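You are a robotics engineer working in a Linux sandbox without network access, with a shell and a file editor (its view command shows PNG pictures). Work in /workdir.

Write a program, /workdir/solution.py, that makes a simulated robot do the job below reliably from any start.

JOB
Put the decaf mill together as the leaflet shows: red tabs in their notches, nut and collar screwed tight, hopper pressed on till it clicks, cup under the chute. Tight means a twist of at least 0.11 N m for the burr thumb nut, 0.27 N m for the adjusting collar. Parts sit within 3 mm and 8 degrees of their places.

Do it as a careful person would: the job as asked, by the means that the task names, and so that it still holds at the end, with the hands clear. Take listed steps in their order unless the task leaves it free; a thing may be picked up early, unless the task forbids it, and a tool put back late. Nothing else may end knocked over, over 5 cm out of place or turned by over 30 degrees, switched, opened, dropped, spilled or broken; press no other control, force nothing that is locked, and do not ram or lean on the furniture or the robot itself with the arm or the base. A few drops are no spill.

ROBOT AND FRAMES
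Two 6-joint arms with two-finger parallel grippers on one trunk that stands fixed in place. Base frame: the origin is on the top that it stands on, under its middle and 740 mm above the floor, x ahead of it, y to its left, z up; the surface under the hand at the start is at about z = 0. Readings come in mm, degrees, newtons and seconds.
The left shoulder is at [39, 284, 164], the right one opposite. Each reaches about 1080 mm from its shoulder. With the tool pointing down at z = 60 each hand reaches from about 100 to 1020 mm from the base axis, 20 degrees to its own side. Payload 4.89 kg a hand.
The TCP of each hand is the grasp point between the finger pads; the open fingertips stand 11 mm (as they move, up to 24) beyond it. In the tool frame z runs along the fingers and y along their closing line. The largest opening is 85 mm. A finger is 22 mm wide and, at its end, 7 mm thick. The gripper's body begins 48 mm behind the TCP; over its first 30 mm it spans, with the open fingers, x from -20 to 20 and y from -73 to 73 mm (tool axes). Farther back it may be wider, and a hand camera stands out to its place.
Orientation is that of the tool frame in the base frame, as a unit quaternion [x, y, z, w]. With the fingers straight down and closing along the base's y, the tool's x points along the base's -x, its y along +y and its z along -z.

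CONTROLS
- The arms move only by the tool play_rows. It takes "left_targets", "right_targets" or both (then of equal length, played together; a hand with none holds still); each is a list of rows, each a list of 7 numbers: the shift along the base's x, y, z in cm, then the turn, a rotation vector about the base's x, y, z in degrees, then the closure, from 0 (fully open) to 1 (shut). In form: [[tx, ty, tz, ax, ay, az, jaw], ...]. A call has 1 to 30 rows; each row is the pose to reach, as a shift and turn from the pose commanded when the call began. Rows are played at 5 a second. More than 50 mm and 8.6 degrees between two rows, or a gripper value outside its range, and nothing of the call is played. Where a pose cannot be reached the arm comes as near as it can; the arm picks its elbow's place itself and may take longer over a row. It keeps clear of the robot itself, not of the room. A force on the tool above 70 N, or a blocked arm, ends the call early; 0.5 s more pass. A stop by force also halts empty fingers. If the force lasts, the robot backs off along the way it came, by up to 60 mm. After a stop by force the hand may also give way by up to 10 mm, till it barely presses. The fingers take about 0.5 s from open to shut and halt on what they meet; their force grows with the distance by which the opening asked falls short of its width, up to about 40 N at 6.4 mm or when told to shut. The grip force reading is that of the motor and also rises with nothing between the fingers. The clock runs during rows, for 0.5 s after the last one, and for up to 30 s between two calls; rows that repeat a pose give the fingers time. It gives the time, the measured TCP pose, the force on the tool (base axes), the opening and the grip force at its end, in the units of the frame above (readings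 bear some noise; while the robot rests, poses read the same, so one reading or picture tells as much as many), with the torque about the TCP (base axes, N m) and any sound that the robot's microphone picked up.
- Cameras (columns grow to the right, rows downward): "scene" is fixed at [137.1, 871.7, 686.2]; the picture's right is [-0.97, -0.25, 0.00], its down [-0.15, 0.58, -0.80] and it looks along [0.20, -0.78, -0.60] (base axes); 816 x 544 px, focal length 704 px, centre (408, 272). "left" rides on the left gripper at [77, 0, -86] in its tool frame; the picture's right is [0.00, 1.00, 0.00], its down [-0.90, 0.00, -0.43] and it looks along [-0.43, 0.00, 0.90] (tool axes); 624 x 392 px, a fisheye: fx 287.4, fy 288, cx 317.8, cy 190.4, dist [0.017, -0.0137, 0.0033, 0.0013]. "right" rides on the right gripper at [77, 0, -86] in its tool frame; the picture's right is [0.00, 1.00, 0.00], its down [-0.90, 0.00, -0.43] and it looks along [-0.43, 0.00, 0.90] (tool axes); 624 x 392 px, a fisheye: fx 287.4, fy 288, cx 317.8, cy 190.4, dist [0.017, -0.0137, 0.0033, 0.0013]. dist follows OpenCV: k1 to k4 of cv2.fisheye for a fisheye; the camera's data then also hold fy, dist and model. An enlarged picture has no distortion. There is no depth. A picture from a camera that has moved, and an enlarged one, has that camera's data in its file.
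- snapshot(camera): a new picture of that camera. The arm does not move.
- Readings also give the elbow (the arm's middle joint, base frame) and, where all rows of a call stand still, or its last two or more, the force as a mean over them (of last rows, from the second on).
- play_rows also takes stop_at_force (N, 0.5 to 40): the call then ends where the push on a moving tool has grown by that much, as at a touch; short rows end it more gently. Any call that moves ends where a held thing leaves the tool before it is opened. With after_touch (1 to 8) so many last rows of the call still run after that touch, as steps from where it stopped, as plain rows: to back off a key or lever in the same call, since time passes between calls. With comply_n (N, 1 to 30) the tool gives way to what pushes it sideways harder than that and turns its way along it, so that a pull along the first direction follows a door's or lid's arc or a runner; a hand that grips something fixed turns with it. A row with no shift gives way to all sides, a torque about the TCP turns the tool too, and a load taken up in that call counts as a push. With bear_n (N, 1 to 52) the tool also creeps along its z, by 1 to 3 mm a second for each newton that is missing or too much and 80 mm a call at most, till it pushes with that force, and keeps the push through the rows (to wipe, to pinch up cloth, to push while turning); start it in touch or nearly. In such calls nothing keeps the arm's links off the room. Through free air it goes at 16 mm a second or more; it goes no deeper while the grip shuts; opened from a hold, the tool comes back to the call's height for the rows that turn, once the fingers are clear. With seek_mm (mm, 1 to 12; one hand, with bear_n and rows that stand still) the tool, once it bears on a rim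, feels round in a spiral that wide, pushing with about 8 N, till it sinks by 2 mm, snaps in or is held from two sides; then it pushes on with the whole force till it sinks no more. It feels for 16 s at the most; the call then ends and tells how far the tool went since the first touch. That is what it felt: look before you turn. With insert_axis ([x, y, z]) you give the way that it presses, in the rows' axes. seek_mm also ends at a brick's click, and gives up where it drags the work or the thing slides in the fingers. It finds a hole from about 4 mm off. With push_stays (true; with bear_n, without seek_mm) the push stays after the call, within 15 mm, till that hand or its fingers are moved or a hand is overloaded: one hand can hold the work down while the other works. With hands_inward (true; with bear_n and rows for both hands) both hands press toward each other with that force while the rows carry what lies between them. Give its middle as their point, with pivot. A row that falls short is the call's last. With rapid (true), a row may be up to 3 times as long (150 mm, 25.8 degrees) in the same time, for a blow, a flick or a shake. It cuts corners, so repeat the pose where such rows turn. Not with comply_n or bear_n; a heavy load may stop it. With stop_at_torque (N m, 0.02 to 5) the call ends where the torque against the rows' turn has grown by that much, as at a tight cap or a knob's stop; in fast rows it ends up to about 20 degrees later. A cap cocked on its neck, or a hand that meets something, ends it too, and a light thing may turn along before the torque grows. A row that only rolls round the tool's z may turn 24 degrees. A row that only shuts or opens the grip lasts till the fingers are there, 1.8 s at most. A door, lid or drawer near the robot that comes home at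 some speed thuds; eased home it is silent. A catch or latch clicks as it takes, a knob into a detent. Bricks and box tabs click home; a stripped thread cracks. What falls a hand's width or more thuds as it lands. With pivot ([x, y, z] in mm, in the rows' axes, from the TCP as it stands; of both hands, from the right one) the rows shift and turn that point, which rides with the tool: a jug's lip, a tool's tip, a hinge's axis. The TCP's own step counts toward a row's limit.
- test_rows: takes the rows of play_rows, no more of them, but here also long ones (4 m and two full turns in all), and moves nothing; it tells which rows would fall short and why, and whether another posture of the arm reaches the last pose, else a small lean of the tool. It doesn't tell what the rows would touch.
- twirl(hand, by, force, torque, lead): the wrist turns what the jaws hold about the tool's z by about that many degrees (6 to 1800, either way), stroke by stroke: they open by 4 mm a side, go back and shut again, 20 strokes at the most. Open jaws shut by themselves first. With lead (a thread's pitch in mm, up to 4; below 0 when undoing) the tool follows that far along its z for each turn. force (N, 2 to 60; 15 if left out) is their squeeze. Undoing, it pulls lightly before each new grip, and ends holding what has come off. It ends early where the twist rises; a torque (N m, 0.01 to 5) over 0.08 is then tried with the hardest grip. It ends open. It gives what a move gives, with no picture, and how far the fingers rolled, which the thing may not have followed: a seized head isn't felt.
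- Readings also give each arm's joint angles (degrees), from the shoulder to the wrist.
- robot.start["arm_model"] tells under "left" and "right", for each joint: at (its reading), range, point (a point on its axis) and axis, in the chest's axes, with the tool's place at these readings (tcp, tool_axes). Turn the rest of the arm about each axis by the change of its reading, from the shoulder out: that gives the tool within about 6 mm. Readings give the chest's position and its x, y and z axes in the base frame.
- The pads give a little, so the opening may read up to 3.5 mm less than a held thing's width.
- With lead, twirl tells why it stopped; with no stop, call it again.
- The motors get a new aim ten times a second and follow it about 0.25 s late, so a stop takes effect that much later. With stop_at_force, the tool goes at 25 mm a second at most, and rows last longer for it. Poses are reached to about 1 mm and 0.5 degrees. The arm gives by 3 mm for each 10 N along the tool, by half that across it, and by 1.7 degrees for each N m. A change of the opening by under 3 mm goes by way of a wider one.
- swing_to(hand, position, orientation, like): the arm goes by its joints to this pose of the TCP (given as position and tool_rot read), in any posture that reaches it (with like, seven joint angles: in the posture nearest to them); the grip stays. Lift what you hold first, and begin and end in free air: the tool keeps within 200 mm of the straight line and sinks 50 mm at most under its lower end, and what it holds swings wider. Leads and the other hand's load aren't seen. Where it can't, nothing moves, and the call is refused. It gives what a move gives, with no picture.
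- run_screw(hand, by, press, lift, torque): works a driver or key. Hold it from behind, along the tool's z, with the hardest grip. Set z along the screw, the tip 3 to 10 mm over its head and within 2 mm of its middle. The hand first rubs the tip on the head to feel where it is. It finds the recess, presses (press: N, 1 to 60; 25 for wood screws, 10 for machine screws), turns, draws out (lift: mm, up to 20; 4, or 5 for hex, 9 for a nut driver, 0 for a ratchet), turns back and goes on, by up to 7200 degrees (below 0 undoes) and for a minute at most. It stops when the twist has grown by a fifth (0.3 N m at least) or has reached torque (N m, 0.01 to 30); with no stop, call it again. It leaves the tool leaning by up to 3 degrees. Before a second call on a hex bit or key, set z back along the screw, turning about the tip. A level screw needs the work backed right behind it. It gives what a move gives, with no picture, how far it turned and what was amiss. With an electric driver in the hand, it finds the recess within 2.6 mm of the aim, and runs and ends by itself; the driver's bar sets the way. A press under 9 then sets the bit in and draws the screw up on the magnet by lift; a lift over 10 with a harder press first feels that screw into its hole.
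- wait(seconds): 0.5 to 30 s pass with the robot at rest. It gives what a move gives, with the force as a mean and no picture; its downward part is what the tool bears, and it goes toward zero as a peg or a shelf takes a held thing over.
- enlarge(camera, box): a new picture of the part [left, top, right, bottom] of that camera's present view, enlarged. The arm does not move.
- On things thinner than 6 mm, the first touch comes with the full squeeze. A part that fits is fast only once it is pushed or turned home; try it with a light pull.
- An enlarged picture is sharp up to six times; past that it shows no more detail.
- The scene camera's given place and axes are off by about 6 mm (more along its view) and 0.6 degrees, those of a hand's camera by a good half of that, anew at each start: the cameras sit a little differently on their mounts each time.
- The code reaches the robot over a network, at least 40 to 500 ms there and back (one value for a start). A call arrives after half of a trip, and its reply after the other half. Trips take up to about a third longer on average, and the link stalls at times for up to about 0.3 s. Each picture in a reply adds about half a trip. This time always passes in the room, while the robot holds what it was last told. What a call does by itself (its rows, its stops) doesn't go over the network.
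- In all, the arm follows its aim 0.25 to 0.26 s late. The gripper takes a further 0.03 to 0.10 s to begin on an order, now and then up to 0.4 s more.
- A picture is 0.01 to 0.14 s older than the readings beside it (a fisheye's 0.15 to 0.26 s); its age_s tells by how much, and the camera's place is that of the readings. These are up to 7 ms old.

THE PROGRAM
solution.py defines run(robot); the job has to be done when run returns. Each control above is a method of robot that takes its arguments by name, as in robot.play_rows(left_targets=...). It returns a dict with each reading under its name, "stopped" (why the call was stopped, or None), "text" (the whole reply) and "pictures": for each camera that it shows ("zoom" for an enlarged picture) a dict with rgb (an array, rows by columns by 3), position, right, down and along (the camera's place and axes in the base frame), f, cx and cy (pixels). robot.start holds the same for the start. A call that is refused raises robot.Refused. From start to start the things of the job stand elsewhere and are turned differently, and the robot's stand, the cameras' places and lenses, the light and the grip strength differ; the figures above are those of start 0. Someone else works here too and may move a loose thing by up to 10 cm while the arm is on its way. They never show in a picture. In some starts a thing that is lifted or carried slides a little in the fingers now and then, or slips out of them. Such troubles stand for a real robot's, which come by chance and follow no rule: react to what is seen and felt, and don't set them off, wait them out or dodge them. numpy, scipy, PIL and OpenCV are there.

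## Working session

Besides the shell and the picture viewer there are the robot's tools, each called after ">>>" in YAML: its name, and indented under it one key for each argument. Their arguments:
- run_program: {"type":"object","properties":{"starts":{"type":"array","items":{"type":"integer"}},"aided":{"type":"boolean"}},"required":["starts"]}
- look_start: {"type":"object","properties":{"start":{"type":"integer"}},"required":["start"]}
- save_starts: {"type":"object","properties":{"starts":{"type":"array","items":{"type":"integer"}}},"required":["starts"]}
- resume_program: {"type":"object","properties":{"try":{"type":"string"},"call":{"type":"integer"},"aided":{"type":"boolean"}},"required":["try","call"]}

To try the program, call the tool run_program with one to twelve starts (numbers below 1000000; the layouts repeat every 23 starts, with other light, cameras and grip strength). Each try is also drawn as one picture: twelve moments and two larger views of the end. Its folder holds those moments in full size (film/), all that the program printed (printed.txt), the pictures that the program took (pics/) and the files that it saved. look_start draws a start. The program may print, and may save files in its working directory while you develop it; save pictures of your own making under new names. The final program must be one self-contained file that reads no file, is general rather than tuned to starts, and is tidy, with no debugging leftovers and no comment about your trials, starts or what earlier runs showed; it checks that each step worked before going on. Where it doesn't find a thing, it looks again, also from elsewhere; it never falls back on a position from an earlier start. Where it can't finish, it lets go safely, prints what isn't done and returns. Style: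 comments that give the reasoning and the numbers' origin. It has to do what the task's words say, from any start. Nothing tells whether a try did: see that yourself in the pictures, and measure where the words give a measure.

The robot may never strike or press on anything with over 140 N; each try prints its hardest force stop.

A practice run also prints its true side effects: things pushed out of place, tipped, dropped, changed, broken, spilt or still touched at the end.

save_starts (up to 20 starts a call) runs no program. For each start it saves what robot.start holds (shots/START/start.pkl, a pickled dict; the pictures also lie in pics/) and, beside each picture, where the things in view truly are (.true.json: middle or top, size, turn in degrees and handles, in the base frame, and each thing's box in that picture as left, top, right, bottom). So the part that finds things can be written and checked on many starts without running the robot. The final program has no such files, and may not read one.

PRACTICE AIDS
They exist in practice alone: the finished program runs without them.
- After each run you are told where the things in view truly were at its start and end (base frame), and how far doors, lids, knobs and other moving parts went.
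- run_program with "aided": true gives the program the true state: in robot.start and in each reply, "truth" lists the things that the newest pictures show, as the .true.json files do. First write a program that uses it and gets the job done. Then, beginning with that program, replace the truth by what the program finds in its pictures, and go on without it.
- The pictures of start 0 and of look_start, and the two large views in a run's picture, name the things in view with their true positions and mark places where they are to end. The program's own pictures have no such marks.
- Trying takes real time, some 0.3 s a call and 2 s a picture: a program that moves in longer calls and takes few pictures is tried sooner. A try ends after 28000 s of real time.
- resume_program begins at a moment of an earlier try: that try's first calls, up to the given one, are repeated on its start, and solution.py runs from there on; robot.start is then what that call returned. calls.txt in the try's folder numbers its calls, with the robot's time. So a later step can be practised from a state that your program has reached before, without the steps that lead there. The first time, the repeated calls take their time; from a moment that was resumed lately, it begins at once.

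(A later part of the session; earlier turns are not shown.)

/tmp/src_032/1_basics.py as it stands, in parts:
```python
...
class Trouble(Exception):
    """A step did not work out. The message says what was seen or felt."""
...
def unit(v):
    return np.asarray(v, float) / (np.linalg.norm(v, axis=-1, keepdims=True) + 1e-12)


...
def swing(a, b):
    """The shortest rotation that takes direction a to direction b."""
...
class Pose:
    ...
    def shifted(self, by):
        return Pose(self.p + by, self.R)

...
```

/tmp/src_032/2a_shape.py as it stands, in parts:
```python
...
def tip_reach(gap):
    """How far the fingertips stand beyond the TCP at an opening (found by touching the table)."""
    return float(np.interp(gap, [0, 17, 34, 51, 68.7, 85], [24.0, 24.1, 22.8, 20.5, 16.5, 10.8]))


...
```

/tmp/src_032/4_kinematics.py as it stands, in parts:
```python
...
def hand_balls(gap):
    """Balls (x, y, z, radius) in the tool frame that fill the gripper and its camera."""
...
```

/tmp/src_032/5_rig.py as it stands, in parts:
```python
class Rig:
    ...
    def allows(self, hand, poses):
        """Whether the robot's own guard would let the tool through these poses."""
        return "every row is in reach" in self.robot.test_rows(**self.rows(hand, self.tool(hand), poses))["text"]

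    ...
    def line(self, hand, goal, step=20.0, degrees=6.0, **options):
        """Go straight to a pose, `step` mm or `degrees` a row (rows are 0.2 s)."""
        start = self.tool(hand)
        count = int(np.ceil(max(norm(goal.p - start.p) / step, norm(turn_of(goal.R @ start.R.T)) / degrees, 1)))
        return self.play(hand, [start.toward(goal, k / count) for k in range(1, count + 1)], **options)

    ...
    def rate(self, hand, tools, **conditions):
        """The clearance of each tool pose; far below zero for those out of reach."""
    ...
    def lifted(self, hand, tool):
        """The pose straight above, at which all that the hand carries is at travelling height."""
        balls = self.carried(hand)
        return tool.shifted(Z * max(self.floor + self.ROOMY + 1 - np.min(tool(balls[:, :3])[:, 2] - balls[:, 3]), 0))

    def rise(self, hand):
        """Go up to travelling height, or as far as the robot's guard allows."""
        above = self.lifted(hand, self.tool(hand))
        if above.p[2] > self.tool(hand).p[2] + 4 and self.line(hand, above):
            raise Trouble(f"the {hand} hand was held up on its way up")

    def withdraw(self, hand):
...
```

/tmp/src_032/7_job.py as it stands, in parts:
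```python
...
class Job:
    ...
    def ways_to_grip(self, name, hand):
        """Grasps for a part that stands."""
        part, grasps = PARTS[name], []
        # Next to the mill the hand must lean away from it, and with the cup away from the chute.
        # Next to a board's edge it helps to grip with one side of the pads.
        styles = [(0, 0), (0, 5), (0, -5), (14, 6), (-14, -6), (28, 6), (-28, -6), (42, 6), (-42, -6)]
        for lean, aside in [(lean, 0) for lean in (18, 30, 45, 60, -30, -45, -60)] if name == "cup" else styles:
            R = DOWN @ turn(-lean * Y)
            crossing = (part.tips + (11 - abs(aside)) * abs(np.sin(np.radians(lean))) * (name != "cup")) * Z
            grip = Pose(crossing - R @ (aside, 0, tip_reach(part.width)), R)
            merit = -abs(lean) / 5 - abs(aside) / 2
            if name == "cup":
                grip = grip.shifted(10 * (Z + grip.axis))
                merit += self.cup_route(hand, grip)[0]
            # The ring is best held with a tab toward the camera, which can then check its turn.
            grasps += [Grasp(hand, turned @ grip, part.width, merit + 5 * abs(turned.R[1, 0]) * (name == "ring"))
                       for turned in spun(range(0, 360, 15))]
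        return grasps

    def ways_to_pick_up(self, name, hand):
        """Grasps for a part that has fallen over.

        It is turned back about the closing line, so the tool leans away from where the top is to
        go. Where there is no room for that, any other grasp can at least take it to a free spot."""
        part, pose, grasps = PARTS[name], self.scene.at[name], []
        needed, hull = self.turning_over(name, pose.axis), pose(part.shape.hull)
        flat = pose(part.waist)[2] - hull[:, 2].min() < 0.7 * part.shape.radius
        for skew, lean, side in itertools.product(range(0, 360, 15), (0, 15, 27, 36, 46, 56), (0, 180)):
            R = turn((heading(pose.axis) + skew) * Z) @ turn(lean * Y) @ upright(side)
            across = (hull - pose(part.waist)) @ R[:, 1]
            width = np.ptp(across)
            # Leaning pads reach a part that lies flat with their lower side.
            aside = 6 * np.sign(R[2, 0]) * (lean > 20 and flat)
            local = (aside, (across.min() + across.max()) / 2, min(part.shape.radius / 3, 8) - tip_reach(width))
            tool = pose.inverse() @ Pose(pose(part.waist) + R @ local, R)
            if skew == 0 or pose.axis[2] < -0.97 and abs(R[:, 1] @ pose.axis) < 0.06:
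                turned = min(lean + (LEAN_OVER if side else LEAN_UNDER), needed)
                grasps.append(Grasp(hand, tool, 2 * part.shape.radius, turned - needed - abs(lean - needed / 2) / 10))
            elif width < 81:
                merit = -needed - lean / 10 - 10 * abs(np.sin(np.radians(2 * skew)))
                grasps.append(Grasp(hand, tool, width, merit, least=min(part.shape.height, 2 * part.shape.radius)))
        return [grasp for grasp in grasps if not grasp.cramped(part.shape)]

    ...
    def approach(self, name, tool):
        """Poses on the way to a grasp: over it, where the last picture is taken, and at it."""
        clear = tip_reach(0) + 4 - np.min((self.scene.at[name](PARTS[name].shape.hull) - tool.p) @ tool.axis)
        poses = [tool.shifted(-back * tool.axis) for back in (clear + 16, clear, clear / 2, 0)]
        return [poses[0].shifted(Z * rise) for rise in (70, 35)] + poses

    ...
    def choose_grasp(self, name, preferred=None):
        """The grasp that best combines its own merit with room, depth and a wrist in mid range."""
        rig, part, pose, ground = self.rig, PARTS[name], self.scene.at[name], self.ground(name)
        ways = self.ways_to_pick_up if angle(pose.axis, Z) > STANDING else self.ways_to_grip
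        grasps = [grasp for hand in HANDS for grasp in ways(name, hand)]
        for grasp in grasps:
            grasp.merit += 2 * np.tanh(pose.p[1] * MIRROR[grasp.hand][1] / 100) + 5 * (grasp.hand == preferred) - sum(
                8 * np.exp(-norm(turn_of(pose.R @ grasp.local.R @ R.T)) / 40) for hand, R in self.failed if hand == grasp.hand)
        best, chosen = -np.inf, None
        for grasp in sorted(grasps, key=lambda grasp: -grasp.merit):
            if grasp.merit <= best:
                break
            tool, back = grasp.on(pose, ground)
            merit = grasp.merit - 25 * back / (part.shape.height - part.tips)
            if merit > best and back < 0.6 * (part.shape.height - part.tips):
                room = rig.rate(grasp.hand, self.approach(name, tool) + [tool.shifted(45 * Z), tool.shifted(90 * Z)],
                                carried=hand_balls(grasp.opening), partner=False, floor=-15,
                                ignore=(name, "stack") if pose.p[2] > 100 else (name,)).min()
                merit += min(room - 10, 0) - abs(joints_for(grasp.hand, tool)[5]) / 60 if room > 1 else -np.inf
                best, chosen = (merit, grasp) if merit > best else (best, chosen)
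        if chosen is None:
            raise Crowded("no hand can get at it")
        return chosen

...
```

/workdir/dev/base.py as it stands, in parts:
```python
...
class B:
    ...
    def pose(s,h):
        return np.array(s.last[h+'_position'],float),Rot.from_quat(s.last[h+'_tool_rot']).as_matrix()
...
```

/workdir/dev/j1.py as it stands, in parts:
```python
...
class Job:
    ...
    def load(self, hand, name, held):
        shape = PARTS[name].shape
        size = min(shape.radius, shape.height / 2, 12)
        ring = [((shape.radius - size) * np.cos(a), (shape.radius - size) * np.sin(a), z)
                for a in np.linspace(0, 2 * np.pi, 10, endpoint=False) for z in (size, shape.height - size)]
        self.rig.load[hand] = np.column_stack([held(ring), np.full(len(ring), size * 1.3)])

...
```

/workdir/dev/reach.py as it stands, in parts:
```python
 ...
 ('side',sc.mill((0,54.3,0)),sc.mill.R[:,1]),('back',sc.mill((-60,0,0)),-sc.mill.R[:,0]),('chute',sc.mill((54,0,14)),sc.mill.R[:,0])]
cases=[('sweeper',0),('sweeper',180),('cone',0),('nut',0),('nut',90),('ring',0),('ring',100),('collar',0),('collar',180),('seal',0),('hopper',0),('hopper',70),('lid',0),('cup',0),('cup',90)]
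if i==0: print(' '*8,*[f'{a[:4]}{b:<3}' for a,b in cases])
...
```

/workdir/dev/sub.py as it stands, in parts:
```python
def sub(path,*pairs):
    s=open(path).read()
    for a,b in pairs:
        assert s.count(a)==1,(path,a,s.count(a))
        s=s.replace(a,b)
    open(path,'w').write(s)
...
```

```bash
cd /workdir; cat dev/pt.py; python3 - <<'P'
import glob,json,os,numpy as np
fs=sorted(glob.glob('/workdir/runs/032_start2320/pics/*.json'),key=lambda f:int(os.path.basename(f).split('_')[0]))
fs=[f for f in fs if 'zoom' in f]
for k,f in enumerate(fs):
    if k<105: continue
    d=json.load(open(f)); print(k,os.path.basename(f),np.round(d['position']),round(d['f']),int(os.path.getmtime(f))%100000)
P
```

```text
# pt.py run first last [cols size]: contact sheet of a tidy run's pictures
import sys,glob,cv2,numpy as np,os
run,a,b=sys.argv[1],int(sys.argv[2]),int(sys.argv[3]); cols=int(sys.argv[4]) if sys.argv[4:] else 8; sz=int(sys.argv[5]) if sys.argv[5:] else 200
fs=sorted(glob.glob(f'/workdir/runs/{run}/pics/*zoom.png'),key=lambda f:int(os.path.basename(f).split('_')[0])); ims=[]
for k,f in list(enumerate(fs))[a:b]:
    im=cv2.resize(cv2.imread(f),(sz,sz),interpolation=cv2.INTER_AREA); cv2.putText(im,f'{k}',(3,14),0,.5,(255,255,0),1); ims.append(im)
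ims+=[ims[0]*0]*(-len(ims)%cols); cv2.imwrite('/workdir/view/a.jpg',np.vstack([np.hstack(ims[i:i+cols]) for i in range(0,len(ims),cols)]),[1,90]); print(len(fs))
105 525_zoom.json [ 367. -200.  232.] 1186 0
106 528_zoom.json [ 532. -198.  234.] 1194 0
107 534_zoom.json [ 334. -201.  170.] 1183 0
108 551_zoom.json [176. 102. 186.] 755 0
109 555_zoom.json [174. -90. 185.] 755 0
110 558_zoom.json [357. 168. 458.] 492 0
111 559_zoom.json [357. 168. 458.] 491 0
112 563_zoom.json [ 356. -170.  459.] 492 0
113 564_zoom.json [ 356. -170.  459.] 491 0
114 567_zoom.json [ 259. -171.  487.] 492 0
115 568_zoom.json [ 259. -171.  487.] 491 0
116 571_zoom.json [255. 170. 488.] 492 0
117 572_zoom.json [255. 170. 488.] 491 0
118 576_zoom.json [ 272. -172.  208.] 1222 0
119 579_zoom.json [178. -42. 229.] 1404 0
120 582_zoom.json [ 477. -153.  232.] 1405 0
121 585_zoom.json [ 373. -189.  205.] 1203 0
122 588_zoom.json [-78. 260. 239.] 1172 0
123 591_zoom.json [ 12. 112. 237.] 1165 0
124 595_zoom.json [404.  88. 188.] 1192 0
125 598_zoom.json [519. -11. 184.] 1176 0
126 602_zoom.json [490. 227. 257.] 1388 0
127 606_zoom.json [211. 633. 252.] 1687 0
128 609_zoom.json [-55. 680. 254.] 1687 0
129 613_zoom.json [148.  56. 182.] 747 0
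130 617_zoom.json [175. -88. 186.] 749 0
131 620_zoom.json [320. 259. 480.] 492 0
132 621_zoom.json [320. 259. 480.] 491 0
133 624_zoom.json [ 316. -260.  479.] 492 0
134 625_zoom.json [ 316. -260.  479.] 491 0
135 628_zoom.json [ 217. -261.  508.] 492 0
136 629_zoom.json [ 217. -261.  508.] 491 0
137 632_zoom.json [213. 259. 505.] 492 0
138 633_zoom.json [213. 259. 505.] 491 0
139 637_zoom.json [ 244. -170.  199.] 1185 0
140 640_zoom.json [ 433. -203.  199.] 1193 0
141 643_zoom.json [528. -76. 225.] 1380 0
142 647_zoom.json [ 141. -118.  261.] 1673 0
143 650_zoom.json [ 142. -117.  260.] 1671 0
144 653_zoom.json [261. 248. 201.] 1165 0
145 656_zoom.json [120. 174. 225.] 1364 0
146 659_zoom.json [513. -11. 190.] 1190 0
147 662_zoom.json [453. 134. 223.] 1164 0
148 666_zoom.json [175. -88. 183.] 746 0
149 670_zoom.json [174.  99. 186.] 750 0
150 673_zoom.json [296.  90. 497.] 492 0
151 674_zoom.json [296.  90. 497.] 491 0
152 678_zoom.json [295. -90. 502.] 492 0
153 679_zoom.json [295. -90. 502.] 491 0
154 682_zoom.json [197. -90. 528.] 492 0
155 683_zoom.json [197. -90. 528.] 491 0
156 687_zoom.json [199.  91. 529.] 492 0
157 688_zoom.json [199.  91. 529.] 491 0
158 691_zoom.json [547. -10. 207.] 1371 0
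159 694_zoom.json [465. 136. 210.] 1375 0
160 697_zoom.json [409.  86. 192.] 1184 0
161 700_zoom.json [520. -12. 192.] 1202 0
162 703_zoom.json [473. 264. 192.] 1193 0
163 707_zoom.json [272. 235. 263.] 1655 0
164 710_zoom.json [ 79. 164. 267.] 1685 0
165 714_zoom.json [175. -91. 186.] 756 0
166 717_zoom.json [174. 102. 185.] 754 0
167 722_zoom.json [358. 168. 460.] 492 0
168 723_zoom.json [358. 168. 460.] 491 0
169 726_zoom.json [ 355. -172.  460.] 492 0
170 727_zoom.json [ 355. -172.  460.] 491 0
171 730_zoom.json [ 257. -172.  489.] 492 0
172 731_zoom.json [ 257. -171.  489.] 491 0
173 734_zoom.json [255. 170. 488.] 492 0
174 735_zoom.json [255. 170. 488.] 491 0
175 738_zoom.json [455. 141. 227.] 1153 0
176 741_zoom.json [515.  -9. 194.] 1202 0
177 745_zoom.json [512. 306. 216.] 1379 0
178 748_zoom.json [ 78. 132. 200.] 1159 0
179 751_zoom.json [-13. 261. 238.] 1167 0
180 755_zoom.json [206. 638. 254.] 1687 0
181 758_zoom.json [-55. 684. 252.] 1673 0
182 762_zoom.json [216.  98. 208.] 1182 0
183 765_zoom.json [381. 198. 210.] 1193 0
184 768_zoom.json [519. 110. 233.] 1391 0
185 771_zoom.json [315. 175. 211.] 884 0
186 774_zoom.json [151.  56. 184.] 742 0
```

>>> look_start:
  start: 2320

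```text
clock: 0.0
left_position: [461.3, 319.3, 356.9]
left_tool_rot: [-0.001, 1.0, 0.0, 0.0]
left_force: [-1.4, 0.9, -0.5]
left_torque: [0.02, -0.02, 0.01]
left_finger_gap: 85.2
left_grip_force: 0.0
left_joint angles: [-4.8, -13.6, 0.0, 100.4, 86.8, 90.0, -4.8]
left_elbow: [-40.1, 405.9, 577.6]
right_position: [556.8, -67.1, 306.3]
right_tool_rot: [0.0, 1.0, 0.001, 0.0]
right_force: [0.0, 0.1, 0.0]
right_torque: [0.01, 0.01, 0.03]
right_finger_gap: 85.0
right_grip_force: 0.0
right_joint angles: [22.6, 14.0, 0.0, 80.1, 94.2, 89.9, 22.6]
right_elbow: [153.0, -374.3, 578.7]
chest position: [-0.0, 0.1, 164.1]
chest axes: [[1.0, 0.0004, 0.0], [-0.0004, 1.0, 0.0], [0.0, 0.0, 1.0]]
pictures: runs/033_start2320/pics/000_scene.png, runs/033_start2320/pics/000_right.png, runs/033_start2320/pics/000_left.png
```

View /workdir/runs/033_start2320/pics/000_scene.png

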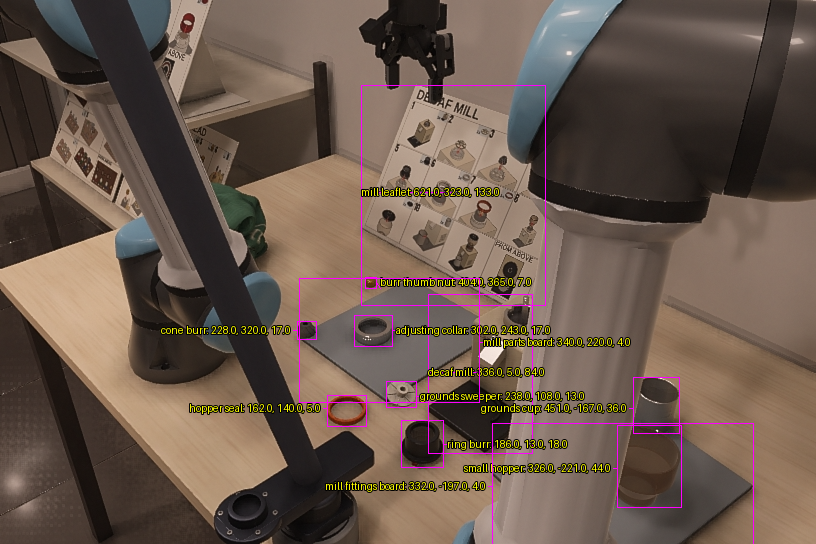

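```bash
cd /workdir; python3 dev/pt.py 032_start2320 105 118 4 400; ls runs/032_start2320/pics | grep -v zoom
```

```text
187
000_left.json
000_left.png
000_right.json
000_right.png
000_scene.json
000_scene.png
```

View /workdir/view/a.jpg

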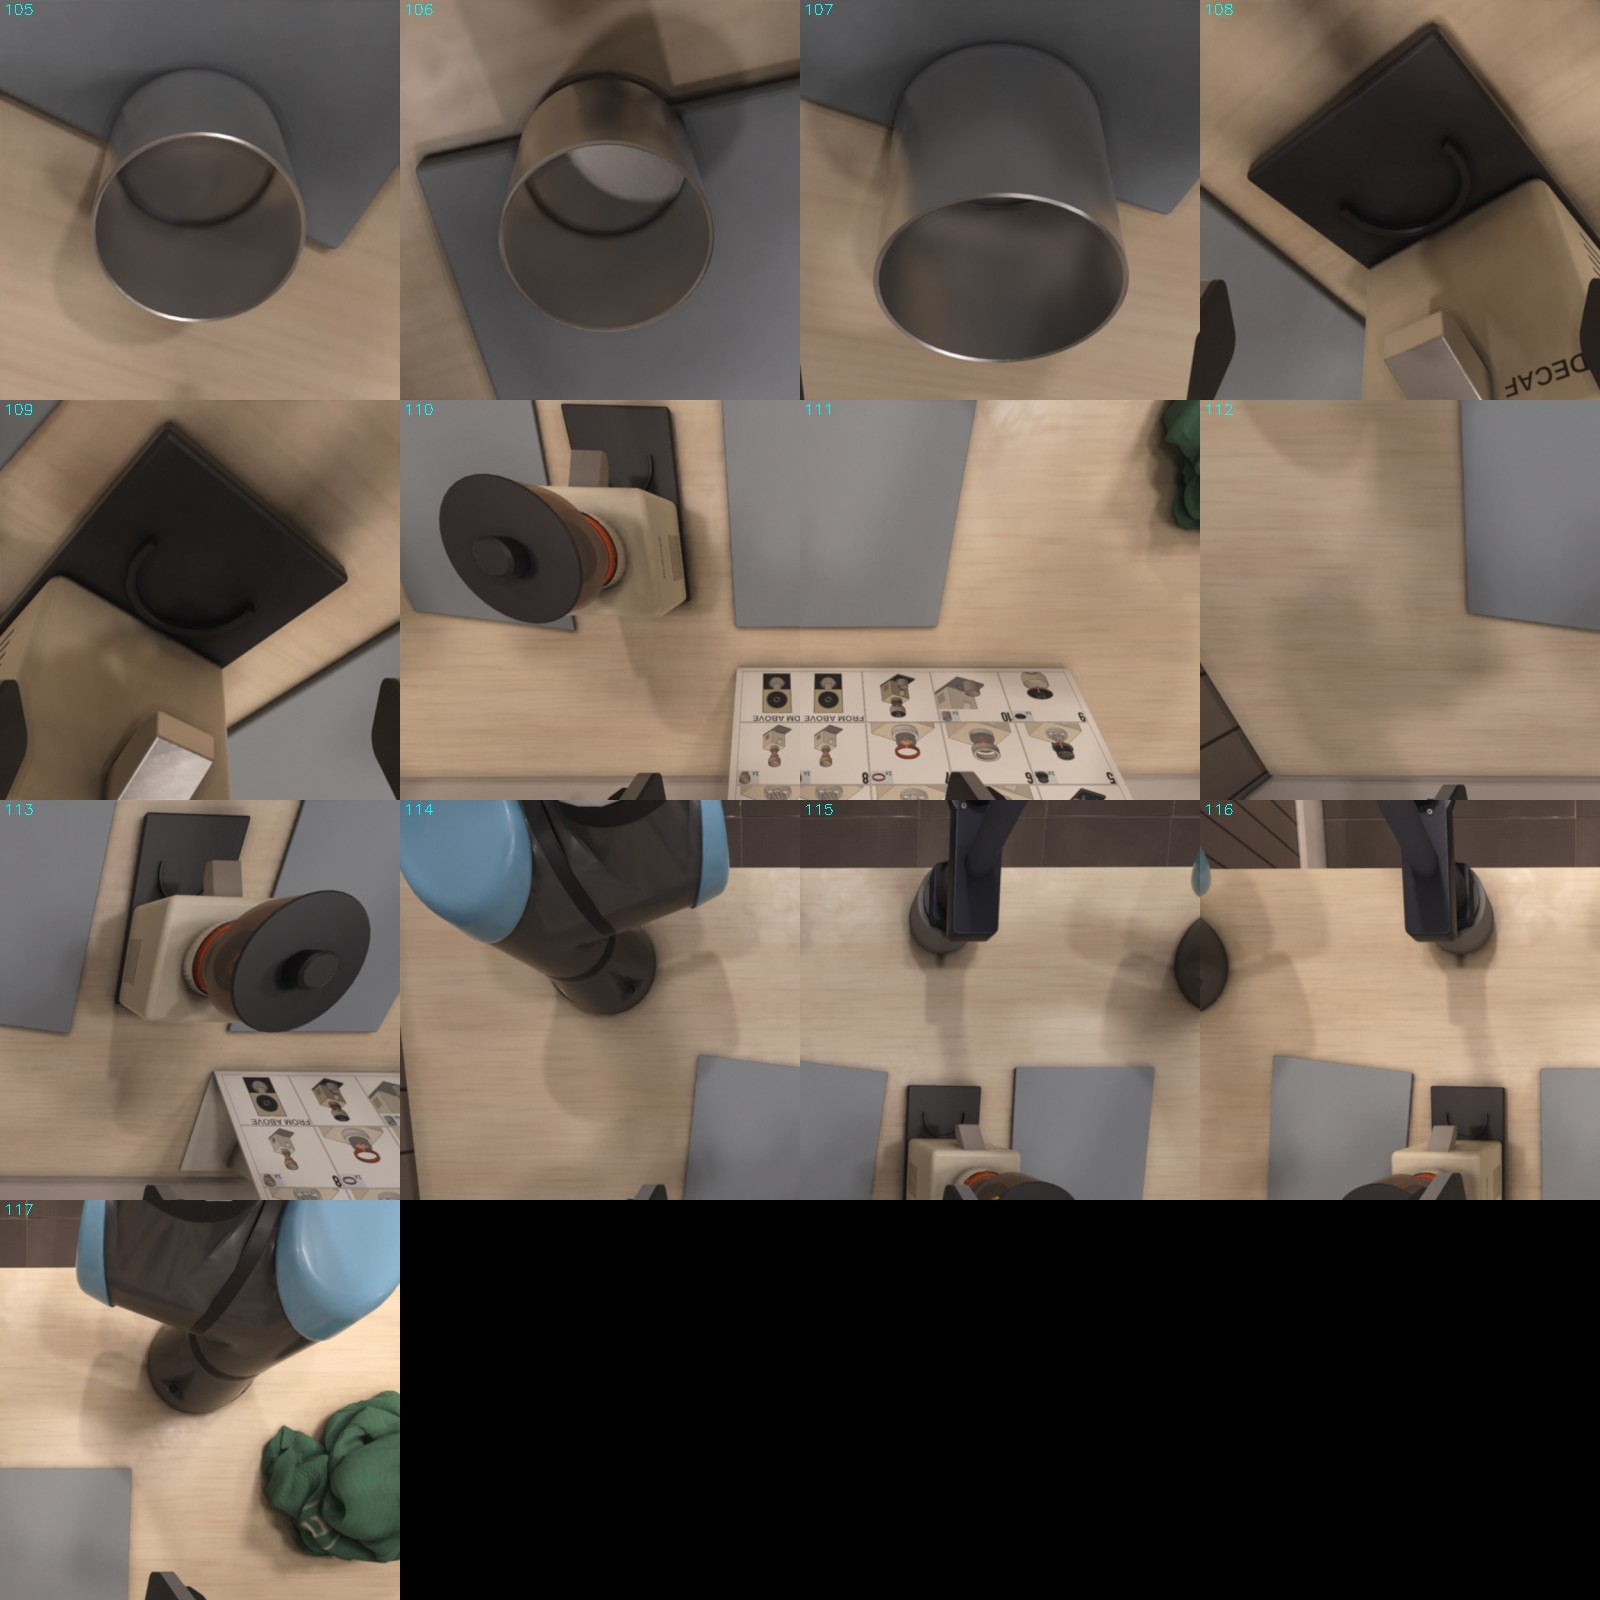

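```bash
cd /workdir; cat dev/sub.py; python3 - <<'P'
exec(open('/workdir/dev/sub.py').read())
sub('src/5_rig.py','''    def rise(self, hand):
        """Go up to travelling height, or as far as the robot's guard allows."""
        above = self.lifted(hand, self.tool(hand))
        if above.p[2] > self.tool(hand).p[2] + 4 and self.line(hand, above):
            raise Trouble(f"the {hand} hand was held up on its way up")
''','''    def way_up(self, hand, tool, **conditions):
        """The room on the way up from a pose, and the shift that this way starts with: none, unless
        it has to slant out from under something."""
        out = 45 * unit(np.cross(tool.R[:, 1], Z))  # this way, open fingers slide off a part
        slants = [35 * Z, 35 * Z + out, 35 * Z - out]
        tools = [tool.shifted(shift) for slant in slants for shift in (slant / 2, slant, slant + 30 * Z, slant + 60 * Z)]
        room = self.rate(hand, tools, partner=False, floor=-15, **conditions).reshape(3, -1).min(axis=1)
        return (room.max(), slants[room.argmax()]) if room[0] <= 1 < room.max() else (room[0], 0 * Z)

    def rise(self, hand):
        """Go up to travelling height, or as far as the robot's guard allows."""
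        tool = self.tool(hand)
        if self.lifted(hand, tool).p[2] > tool.p[2] + 4:
            slant = self.way_up(hand, tool)[1]
            if slant.any() and self.line(hand, tool.shifted(slant), 10) or self.line(hand, self.lifted(hand, self.tool(hand))):
                raise Trouble(f"the {hand} hand was held up on its way up")
''')
sub('src/7_job.py','''                room = rig.rate(grasp.hand, self.approach(name, tool) + [tool.shifted(45 * Z), tool.shifted(90 * Z)],
                                carried=hand_balls(grasp.opening), partner=False, floor=-15,
                                ignore=(name, "stack") if pose.p[2] > 100 else (name,)).min()
''','''                around = {"carried": hand_balls(grasp.opening), "ignore": (name, "stack") if pose.p[2] > 100 else (name,)}
                room = rig.rate(grasp.hand, self.approach(name, tool), partner=False, floor=-15, **around).min()
                room = min(room, rig.way_up(grasp.hand, tool, **around)[0]) if room > 1 else room
''')
sub('src/7_job.py','(42, 6), (-42, -6)]','(42, 6), (-42, -6),\n                  (-56, -6), (28, -2), (-28, 2)]')
P
time dev/par.sh dev/reach.py x; OLD=/tmp/src_032 dev/par.sh dev/reach.py x
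```

```text
def sub(path,*pairs):
    s=open(path).read()
    for a,b in pairs:
        assert s.count(a)==1,(path,a,s.count(a))
        s=s.replace(a,b)
    open(path,'w').write(s)
def between(path,a,b):
    s=open(path).read(); i=s.index(a); return s[i:s.index(b,i)] if b else s[i:]
         swee0   swee180 cone0   nut0   nut90  ring0   ring100 coll0   coll180 seal0   hopp0   hopp70  lid0   cup0   cup90 
mast0      -       -       -       -       -       -       -     l 28    l 36    l 28    l  0      -     l 42    l 18    l 27   
mast60   l 14    r 56    r 42      -     r 46    l 14    l 15    l 14    r 56    l 14    l  0      -     l  0    l 18    l 15   
mast120  l 28    r 46    l 28      -     l 46    l 14    l 15    l 14    r 56    l 14    l 14      -     l 14    l 18    l 27   
foot0    l 42    l 36    l 42      -     r 56    l 28    l 27    l 28    r 56    l 28    l 28      -     r 42    l 30    l 27   
foot90   l 28    l 36      -       -     r 56    l 28    l 27    l 28    r 56    l 28    l 28      -     r 42    l 30    l 27   
easel    l  0    l 46    l  0    l  0    l 27    l  0    l  0    l  0    l 36    l  0    l  0    l 27    l  0    l 18    l  0   
rwall    r 42      -       -       -       -     r 42    r 27    r 28    r 56    r 42    r 28      -     r 28    r 30    r 27   
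back     r 42    r 46    r 42    r 42    l 36    r 28    l 27    r 28    r 36    r 28    r  0      -     r 14    r 18    l 36   
mast-30    -     r 46      -       -       -     r 28    l 27    r 28    r 56    r 42    r 14      -     r 14    r 18    l 27   
mast-90  r 14    l 46    r 14      -     l 46    r  0    l 27    r 14    l 36    r 14    r  0      -     r  0    l 30    l 36   
foot-30  r 42      -       -       -     r 56      -     r 56      -     r 56      -       -       -     r 42      -       -    
foot45   l 28    l 46    l 42      -     r 56    l 28    l 27    l 28    r 56    l 28    l 28      -     r 42    l 30    l 27   
foot130  l 28    l 36      -       -     r 56    l 28    l 27    l 28    r 56    l 28    l 28      -     l 28    l 30    l 27   
wall     r 28    r 46    r 42      -     r 36    r 28    r 27    r 28    r 36    r 28    r 28      -     r 14    r 30    r 27   
side     r 28    r 46    r 42    r 42    r 36    r 14    r 15    r 28    r 56    r 28    r  0      -     r 14    r 18    r 15   
chute      -     l 46    l 28    l 42      -     l 28    r 27    l 28    l 46    l 28    l  0      -     l 14    l 18    r 27   
         swee0   swee180 cone0   nut0   nut90  ring0   ring100 coll0   coll180 seal0   hopp0   hopp70  lid0   cup0   cup90 
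mast0      -       -       -       -       -       -       -     l 28    l 36    l 28    l  0      -     l 42    l 18    l 27   
mast60   l 14    r 56    r 42      -     r 46    l 14    l 15    l 14    r 56    l 14    l  0      -     l  0    l 18    l 15   
mast120  l 28    r 46    l 28      -     l 46    l 14    l 15    l 14    r 56    l 14    l 14      -     l 14    l 18    l 27   
foot0    l 42    l 36    l 42      -     r 56    l 28    l 27    l 28    r 56    l 28    l 28      -     r 42    l 30    l 27   
foot90   l 28    l 36      -       -     r 56    l 28    l 27    l 28    r 56    l 28    l 28      -     r 42    l 30    l 27   
easel    l  0    l 46    l  0    l  0    l 27    l  0    l  0    l  0    l 36    l  0    l  0    l 27    l  0    l 18    l  0   
rwall    r 42      -       -       -       -     r 42    r 27    r 28    r 56    r 42    r 28      -     r 28    r 30    r 27   
back     r 42    r 46    r 42    r 42    l 36    r 28    l 27    r 28    r 36    r 28    r  0      -     r 14    r 18    l 36   
mast-30    -     r 46      -       -       -     r 28    l 27    r 28    r 56    r 42    r 14      -     r 14    r 18    l 27   
mast-90  r 14    l 46    r 14      -     l 46    r  0    l 27    r 14    l 36    r 14    r  0      -     r  0    l 30    l 36   
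foot-30  r 42      -       -       -     r 56      -     r 56      -     r 56      -       -       -     r 42      -       -    
foot45   l 28    l 46    l 42      -     r 56    l 28    l 27    l 28    r 56    l 28    l 28      -     r 42    l 30    l 27   
foot130  l 28    l 36      -       -     r 56    l 28    l 27    l 28    r 56    l 28    l 28      -     l 28    l 30    l 27   
wall     r 28    r 46    r 42      -     r 36    r 28    r 27    r 28    r 36    r 28    r 28      -     r 14    r 30    r 27   
side     r 28    r 46    r 42    r 42    r 36    r 14    r 15    r 28    r 56    r 28    r  0      -     r 14    r 18    r 15   
chute      -     l 46    l 28    l 42      -     l 28    r 27    l 28    l 46    l 28    l  0      -     l 14    l 18    r 27   Traceback (most recent call last):
  File "<stdin>", line 2, in <module>
  File "<string>", line 3, in sub
ValueError: too many values to unpack (expected 2)

real	1m13.461s
user	2m23.104s
sys	0m0.101s
```

```bash
cd /workdir; python3 - <<'P'
exec(open('/workdir/dev/sub.py').read())
sub('src/5_rig.py',('''    def rise(self, hand):
        """Go up to travelling height, or as far as the robot's guard allows."""
        above = self.lifted(hand, self.tool(hand))
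        if above.p[2] > self.tool(hand).p[2] + 4 and self.line(hand, above):
            raise Trouble(f"the {hand} hand was held up on its way up")
''','''    def way_up(self, hand, tool, **conditions):
        """The room on the way up from a pose, and the shift that this way starts with: none, unless
        it has to slant out from under something."""
        out = 45 * unit(np.cross(tool.R[:, 1], Z))  # this way, open fingers slide off a part
        slants = [35 * Z, 35 * Z + out, 35 * Z - out]
        tools = [tool.shifted(shift) for slant in slants for shift in (slant / 2, slant, slant + 30 * Z, slant + 60 * Z)]
        room = self.rate(hand, tools, partner=False, floor=-15, **conditions).reshape(3, -1).min(axis=1)
        return (room.max(), slants[room.argmax()]) if room[0] <= 1 < room.max() else (room[0], 0 * Z)

    def rise(self, hand):
        """Go up to travelling height, or as far as the robot's guard allows."""
        tool = self.tool(hand)
        if self.lifted(hand, tool).p[2] > tool.p[2] + 4:
            slant = self.way_up(hand, tool)[1]
            if slant.any() and self.line(hand, tool.shifted(slant), 10) or self.line(hand, self.lifted(hand, self.tool(hand))):
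                raise Trouble(f"the {hand} hand was held up on its way up")
'''))
sub('src/7_job.py',('''                room = rig.rate(grasp.hand, self.approach(name, tool) + [tool.shifted(45 * Z), tool.shifted(90 * Z)],
                                carried=hand_balls(grasp.opening), partner=False, floor=-15,
                                ignore=(name, "stack") if pose.p[2] > 100 else (name,)).min()
''','''                around = {"carried": hand_balls(grasp.opening), "ignore": (name, "stack") if pose.p[2] > 100 else (name,)}
                room = rig.rate(grasp.hand, self.approach(name, tool), partner=False, floor=-15, **around).min()
                room = min(room, rig.way_up(grasp.hand, tool, **around)[0]) if room > 1 else room
'''),('(42, 6), (-42, -6)]','(42, 6), (-42, -6),\n                  (-56, -6), (28, -2), (-28, 2)]'))
P
time dev/par.sh dev/reach.py x
```

```text
         swee0   swee180 cone0   nut0   nut90  ring0   ring100 coll0   coll180 seal0   hopp0   hopp70  lid0   cup0   cup90 
mast0    l 28    l 46    l 28      -     l 46    l 28    l 27    l 28    l 56    l 42    l 28      -     l 28    l 45    l 27   
mast60   l 28    r 46    r 28    r 28    r 46    r 28    l 15    l 14    r 56    l 14    l  0      -     l  0    l 18    l 15   
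mast120  l 28    l 46    l 28    l 28    l 46    l 28    l 15    l 14    l 36    l 14    l 14      -     l 14    l 18    l 27   
foot0    l 28    r 46    r 56    l 28    r 46    l 28    r 56    l 28    r 56    r 42    r 42      -     r 28    r 45    r 56   
foot90   l 28    r 46    l 28    l 28    r 46    l 28    r 56    l 28    r 56    l 28    l 28      -     l 28    l 30    r 56   
easel    l  0    l 46    l  0    l  0    l 27    l  0    l  0    l  0    l 36    l  0    l  0    l 27    l  0    l 18    l  0   
rwall    r 28      -       -       -       -     r 28    r 27    r 28    r 56    r 28    r 28      -     r 28    r 30    r 27   
back     r 28    r 46    r 28    r 28    l 36    r 28    l 27    r 28    r 36    r 28    r  0      -     r 28    r 18    l 36   
mast-30  r 28    r 46    r 28    r 56    r 46    r 28    r 27    r 28    r 56    r 28    r 14      -     r 28    r 18    l 27   
mast-90  l 28    l 46    l 28      -     l 46    l 28    l 27    r 14    l 36    r 14    r  0      -     r  0    l 30    l 36   
foot-30  r 42    r 46    r 42      -     r 46    r 42    r 36    r 42    r 36    r 42    r 42      -     r 28    r 45    r 36   
foot45   l 28    r 46    l 28    l 28    r 46    l 28    r 56    l 28    r 56    l 28    l 28      -     r 28    l 30    r 56   
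foot130  l 28    r 46    l 28    l 28    r 46    l 28    r 56    l 28    r 56    l 28    l 28      -     l 28    l 30    r 56   
wall     r 28    r 46    r 28    r 28    r 36    r 28    r 27    r 28    r 36    r 28    r 28      -     r 14    r 30    r 27   
side     r 28    r 46    r 28    r 28    r 36    r 28    r 15    r 28    r 56    r 28    r  0      -     r 14    r 18    r 15   
chute    l 28    l 46    l 28    r 28    r 46    l 28    r 27    l 28    l 46    l 28    l  0      -     l 28    l 18    r 27   
real	1m4.070s
user	2m2.957s
sys	0m0.068s
```

```bash
cd /workdir; python3 - <<'P'
exec(open('/workdir/dev/sub.py').read())
sub('src/7_job.py',('''        # Next to a board's edge it helps to grip with one side of the pads.
        styles = [(0, 0), (0, 5), (0, -5), (14, 6), (-14, -6), (28, 6), (-28, -6), (42, 6), (-42, -6),
                  (-56, -6), (28, -2), (-28, 2)]
''','''        # Next to a board's edge it helps to grip with one side of the pads. Leaning pads grip with
        # their lower side, unless the upper one would then meet what the part stands against.
        styles = [(0, 0), (-56, -6)] + [(way * lean, way * aside) for way in (1, -1)
                                        for lean, aside in ((0, 5), (14, 6), (28, 6), (42, 6), (28, -2))]
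'''),('''            merit = -abs(lean) / 5 - abs(aside) / 2
''','''            merit = -abs(lean) / 5 - abs(aside) / 2 - 9 * (lean * aside < 0)
'''),('''            across = (hull - pose(part.waist)) @ R[:, 1]
''','''            depth, along = min(part.shape.radius / 3, 8), R[:, 1] @ pose.axis
            if skew % 90 == 0 and abs(along) > 0.85:  # by its ends: flat on the pads, which are 37 mm long
                R, depth = swing(R[:, 1], along * pose.axis) @ R, min(depth, 32 - part.shape.radius)
            across = (hull - pose(part.waist)) @ R[:, 1]
'''),('min(part.shape.radius / 3, 8) - tip_reach(width))','depth - tip_reach(width))'))
sub('dev/reach.py',("('hopper',70),","('hopper',70),('hopper',90),"))
P
time dev/par.sh dev/reach.py x; cat dev/trace.py; grep -n "def finger_boxes" -A12 src/*.py
```

```text
         swee0   swee180 cone0   nut0   nut90  ring0   ring100 coll0   coll180 seal0   hopp0   hopp70  hopp90  lid0   cup0   cup90 
mast0    l 42    l 46    l 42      -     l 46    l 28    l 29    l 28    l 56    l 42    l  0    l 25    l 27    l 28    l 45    l 27   
mast60   l 14    r 46    l 14    r 56    r 46    l 14    l 29    l 14    r 56    l 14    l  0    l 20    l  0    l  0    l 18    l 15   
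mast120  l 28    l 46    l 28    l 28    l 46    l 14    l 18    l 14    l 36    l 14    l 14    l 33    l 15    l 14    l 18    l 27   
foot0    r 42    r 46    r 56    l 28    r 46    r 56    r 47    r 42    r 56    r 42    r 42    r 49    r 56    r 28    r 45    r 56   
foot90   r 42    r 46    r 56    l 28    r 46    l 28    r 47    l 28    r 56    l 28    r 42    l 25    r 56    r 42    l 30    r 56   
easel    l  0    l 46    l  0    l  0    l 27    l  0    l 10    l  0    l 36    l  0    l  0    l 27    l 36    l  0    l 18    l  0   
rwall    r 28      -       -       -       -     r 42    r 29    r 28    r 56    r 42    r 28    r 33    r 27    r 28    r 30    r 27   
back     r 42    r 46    r 42    r 42    l 36    r 28    l 29    r 28    r 36    r 28    r  0    l 25    l 15    r 14    r 18    l 27   
mast-30  r 56    r 46    r 56    r 56    r 46    r 28    r 29    r 28    r 56    r 42    r 14    l 25    r 15    r 28    r 18    l 27   
mast-90  r 14    l 46    r 14      -     l 46    r  0    l 29    r 14    l 36    r 14    r  0    r 20    r  0    r  0    l 30    l 27   
foot-30  r 42    r 46    r 42      -     r 46    r 42    r 37    r 42    r 36    r 42    r 42    r 49    r 36    r 28    r 45    r 36   
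foot45   r 42    r 46    r 56    l 28    r 46    l 28    r 47    l 28    r 56    l 28    r 42    r 49    r 56    r 28    l 30    r 56   
foot130  r 56    r 46    r 56    l 28    r 46    r 42    r 47    l 28    r 56    l 28    l 28    r 58    r 56    r 42    l 30    r 56   
wall     r 28    r 46    r 42    r 28    r 36    r 28    r 29    r 28    r 36    r 28    r 28    r 25    r 15    r 14    r 30    r 27   
side     r 28    r 46    r 56    r 56    r 36    r 14    r 18    r 28    r 56    r 28    r  0    r 25    r  0    r 14    r 18    r 15   
chute    l 42    l 46    l 28    r 42    r 46    l 28    r 29    l 28    l 46    l 28    l  0    r 25    r  0    l 28    l 18    r 27   


import pickle,os,json,glob,sys,time,functools,traceback
np.set_printoptions(precision=1,suppress=True,linewidth=200)
SHORT={'decaf mill':'mill','grounds sweeper':'sweeper','cone burr':'cone','burr thumb nut':'nut','ring burr':'ring','adjusting collar':'collar','hopper seal':'seal','small hopper':'hopper','small hopper lid':'lid','grounds cup':'cup','mill leaflet':'leaflet','mill parts board':'b1','mill fittings board':'b2'}
TR=dict(n=0,depth=0,truth={},stack=[],keep=[],clock=0,job=None)
LOG=open('log.txt','w')
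def log(*a): print(f"{TR['n']:4d} {TR['clock']:6.1f} "+'  '*TR['depth']+' '.join(map(str,a)),file=LOG,flush=True)
def flat(o):
    if isinstance(o,Pose): return ('P',o.p,o.R)
    if isinstance(o,Block): return ('B',flat(o.local),o.half,o.bore)
    if isinstance(o,Grasp): return ('G',flat(vars(o)))
    if isinstance(o,dict): return {k:flat(v) for k,v in o.items() if k!='rgb'}
    if isinstance(o,list): return [flat(v) for v in o]
    if isinstance(o,tuple): return ('T',[flat(v) for v in o])
    return o
def unflat(o):
    if isinstance(o,tuple):
        if o[0]=='P': return Pose(o[1],o[2])
        if o[0]=='T': return tuple(unflat(v) for v in o[1])
        if o[0]=='G': g=Grasp.__new__(Grasp); vars(g).update(unflat(o[1])); return g
        b=Block.__new__(Block); b.local,b.half,b.bore=unflat(o[1]),o[2],(-np.inf if o[3] is True else None if o[3] is False else o[3]); return b
    if isinstance(o,dict): return {k:unflat(v) for k,v in o.items()}
    if isinstance(o,list): return [unflat(v) for v in o]
    return o
class Tracing:
    def __init__(s,robot): s.r,s.start,s.Refused=robot,robot.start,robot.Refused; s.seen(robot.start)
    def seen(s,r):
        TR['clock']=r.get('clock',TR['clock'])
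        for t in r.get('truth') or []:
            if t['name'] in SHORT:
                n=SHORT[t['name']]; o=TR['truth'].get(n); j=TR['job']
                if o and j and norm(np.subtract(o['centre'],t['centre']))>5 and not (n==TR.get('part') and j.handled): log('!! MOVED',n,o['centre'],'->',t['centre'],'since',o['n'])
                TR['truth'][n]=dict(t,n=TR['n'])
    def __getattr__(s,k):
        f=getattr(s.r,k)
        def g(**a):
            try: r=f(**a)
            except s.Refused as e: log('!! REFUSED',k,e); raise
            TR['n']+=1; s.seen(r)
            if k=='test_rows': log('. test',r['text'][:300].replace('\n',' | '))
            elif k!='enlarge' and not(k=='wait' and a['seconds']==.5 and not r.get('heard') and not r['stopped']):
                h='left' if 'left_targets' in a or a.get('hand')=='left' else 'right' if k!='wait' else (TR['job'].hand or 'right')
                rows=a.get(h+'_targets',[]); opt={x:y for x,y in a.items() if 'targets' not in x and x not in('hand','insert_axis')}
                ex=[l for l in r['text'].split('\n') if not l.startswith(('left_','right_','chest','clock','truth','stopped','pictures','The ')) and l.strip() and 'joints allow' not in l and 'head pan' not in l]
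                log('.',k[:5],h[0],len(rows),opt or '','p',np.array(r[h+'_position']),'F',np.array(r[h+'_force']),'gap',r[h+'_finger_gap'],'STOP '+r['stopped'] if r['stopped'] else '',' | '.join(ex)[:260])
            return r
        return g
def versus(name,pose):
    t=TR['truth'].get(name)
    s=f'{name} foot {pose.p} tilt {angle(pose.axis,Z):.1f}'
    if name=='mill':
        s=f'mill {pose.p} head {heading(pose.R[:,0]):.1f}'
        return s+(f" err {(pose([34,0,0])-t['centre'])[:2]} dyaw {wrap(heading(pose.R[:,0])-t['yaw']+90):.1f}" if t else '')
    if t: s+=f" err {pose(PARTS[name].middle)-t['centre']} truetilt {t['tilt']} age {TR['n']-t['n']}"+(f" dyaw {wrap(heading(pose.R[:,1])-t['yaw'],180):.1f}" if name=='ring' else '')
    return s
def traced(cls,name,after=None):
    f=getattr(cls,name)
    @functools.wraps(f)
    def g(self,*a,**k):
        log('>',name,*[x for x in a if isinstance(x,(str,int,float,bool,np.integer))]); TR['depth']+=1; TR['stack'].append(name); t=time.process_time()
        try:
            r=f(self,*a,**k)
            if after: log('=',after(self,r,*a),f'[{time.process_time()-t:.1f}s]')
            return r
        except Trouble as e: log('!! Trouble',e); raise
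        finally: TR['depth']-=1; TR['stack'].pop()
    setattr(cls,name,g)
_fit=fit
def fit(pictures,shape,*a,**k):
    r=_fit(pictures,shape,*a,**k); TR.setdefault('fits',[]).append((r.support,r.pose)); return r
def fits():
    s=' '.join(f'{x:.2f}' for x,_ in TR.get('fits',[])[-6:]); TR['fits']=[]; return 'sup '+s
_enlarge=Rig.enlarge
def enlarge(self,hand,box):
    p=_enlarge(self,hand,box); j=TR['job']
    TR['keep'].append(dict(n=TR['n'],why='/'.join(TR['stack']),part=TR.get('part'),jpg=cv2.imencode('.jpg',p.rgb[:,:,::-1],[1,96])[1],hand=hand,stated=flat(p.stated),f=p.f,centre=p.centre,mounts=flat(p.mounts),tool=flat(p.tool),gap=p.gap,
        joints={h:self.joints(h) for h in HANDS},held=flat(self.held[hand]),mill=flat(j.scene.mill),at=flat(j.scene.at),fitted=list(j.scene.fitted),truth=dict(TR['truth'])))
    log('. zoom',hand[0],len(TR['keep'])-1); return p
Rig.enlarge=enlarge
def held_text(j):
    n,h=j.rig.held[j.hand]; return f'held {h.p} axis {h.axis*100} | '+versus(n,j.rig.tool(j.hand)@h)
traced(Scene,'seek')
traced(Job,'holds',lambda j,r:r)
traced(Job,'goes_in',lambda j,r,n:f'{r} foot {j.foot()}')
traced(Scene,'survey',lambda s,r,*a:'\n'.join([versus('mill',s.mill)+f' boards {len(s.boards)} chances {[p.p for p in r]}']+[' '*24+versus(n,p) for n,p in s.at.items()]))
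traced(Scene,'calibrate',lambda s,r,h:f'mount {s.rig.mounts[h].p} {turn_of(s.rig.mounts[h].R)*10}/10 '+versus('mill',s.mill)+' '+fits())
traced(Scene,'examine',lambda s,r,h,n:versus(n,s.at[n])+' '+fits())
traced(Scene,'confirm',lambda s,r,h,n,p:versus(n,s.at[n])+' '+fits())
traced(Scene,'look_at_mill',lambda s,r,h:versus('mill',s.mill)+' '+fits())
traced(Scene,'look_at_holder',lambda s,r,h:versus('mill',s.mill)+' '+fits())
traced(Rig,'allows',lambda s,r,*a:r)
traced(Scene,'inspect',lambda s,r,h,n:f'{r} '+' '.join(f'{x:.2f}:{(s.place_of(n).inverse()@p).p}/{angle(p.axis,Z):.1f}' for x,p in TR['fits'][-1:])+fits()[:0]+' true '+versus(n,s.place_of(n)))
traced(Scene,'find_on_mill',lambda s,r,n:(versus(n,r[0]) if r else 'none')+' '+fits())
_persist=Job.persist
Job.persist=lambda j,n:n in j.scene.fitted or _persist(j,n)
traced(Job,'choose_grasp',lambda j,g,*a:f'{g.hand} local {g.local.p} lean {angle(g.local.axis,-Z):.0f} merit {g.merit:.1f}')
traced(Job,'take',lambda j,r,n:held_text(j))
traced(Job,'look_in_hand',lambda j,r:held_text(j)+' '+fits())
traced(Job,'lower',lambda j,r,*a:f'{r} foot {j.foot()}')
traced(Job,'press',lambda j,r,*a:f'foot {j.foot()}')
traced(Job,'drive_home',lambda j,r,*a:f'foot {j.foot()} latched {j.rig.latched}')
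traced(Job,'serve',lambda j,r,*a:f'foot {j.foot()}')
for _n in('lift','let_go','set_down','set_in','recover','click_again'): traced(Job,_n)
for _n in('make_way','withdraw'): traced(Rig,_n)
_mount=Job.mount
def mount(self,name):
    TR['part']=name; tag=f"{name}{TR['n']}"
    if 'rig' in vars(self) and TR['n']:
        pickle.dump(flat(dict(job={k:v for k,v in vars(self).items() if k not in('rig','scene')},scene={k:v for k,v in {**vars(self.scene),'first_look':[]}.items() if k!='rig'},
            rig={k:v for k,v in vars(self.rig).items() if k not in('robot','now','random')},n=TR['n'],truth=TR['truth'])),open(f'cp_{tag}.pkl','wb'))
    log('=====',tag); return _mount(self,name)
Job.mount=mount
RESUME=None
def run(robot):
    robot=Tracing(robot)
    if RESUME:
        d=unflat(pickle.load(open(RESUME,'rb'))); job=Job.__new__(Job); vars(job).update(d['job']); rig=job.rig=Rig.__new__(Rig); rig.at_rest=False; rig.latched='hopper' in d['scene']['fitted']; vars(rig).update(d['rig'])
        rig.robot,rig.now,rig.random=robot,robot.start,np.random.default_rng(0); sc=job.scene=Scene.__new__(Scene); vars(sc).update(d['scene']); sc.rig=rig; TR['n']=d['n']; TR['truth']={**d['truth'],**TR['truth']}
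    else: job=Job(robot)
    TR['job']=job
    try: job.run()
    except BaseException: log(traceback.format_exc()); raise
    finally: pickle.dump(TR['keep'],open('keep.pkl','wb')); log('END')
src/2a_shape.py:89:def finger_boxes(gap):
src/2a_shape.py-90-    """The pads, their backs, the links and the palm, in the tool frame, a little too large."""
src/2a_shape.py-91-    tip, inner = tip_reach(gap), gap / 2
src/2a_shape.py-92-    boxes = [((-20, -40, -80), (20, 40, -46))]
src/2a_shape.py-93-    for side in (-1, 1):
src/2a_shape.py-94-        for half, y0, y1, z0, z1 in ((11.5, inner - 0.3, inner + 8, tip - 39, tip + 0.7),
src/2a_shape.py-95-                                     (9, inner, inner + 14, tip - 45, tip - 5),
src/2a_shape.py-96-                                     (20, min(inner, inner / 2 + 7), inner + 32, -48, tip - 36),
src/2a_shape.py-97-                                     (20, min(inner, 14), inner + 32, -60, -48)):
src/2a_shape.py-98-            boxes.append(((-half, min(side * y0, side * y1), z0), (half, max(side * y0, side * y1), z1)))
src/2a_shape.py-99-    return np.array(boxes, float)
src/2a_shape.py-100-
src/2a_shape.py-101-
real	1m4.808s
user	2m5.607s
sys	0m0.096s
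```

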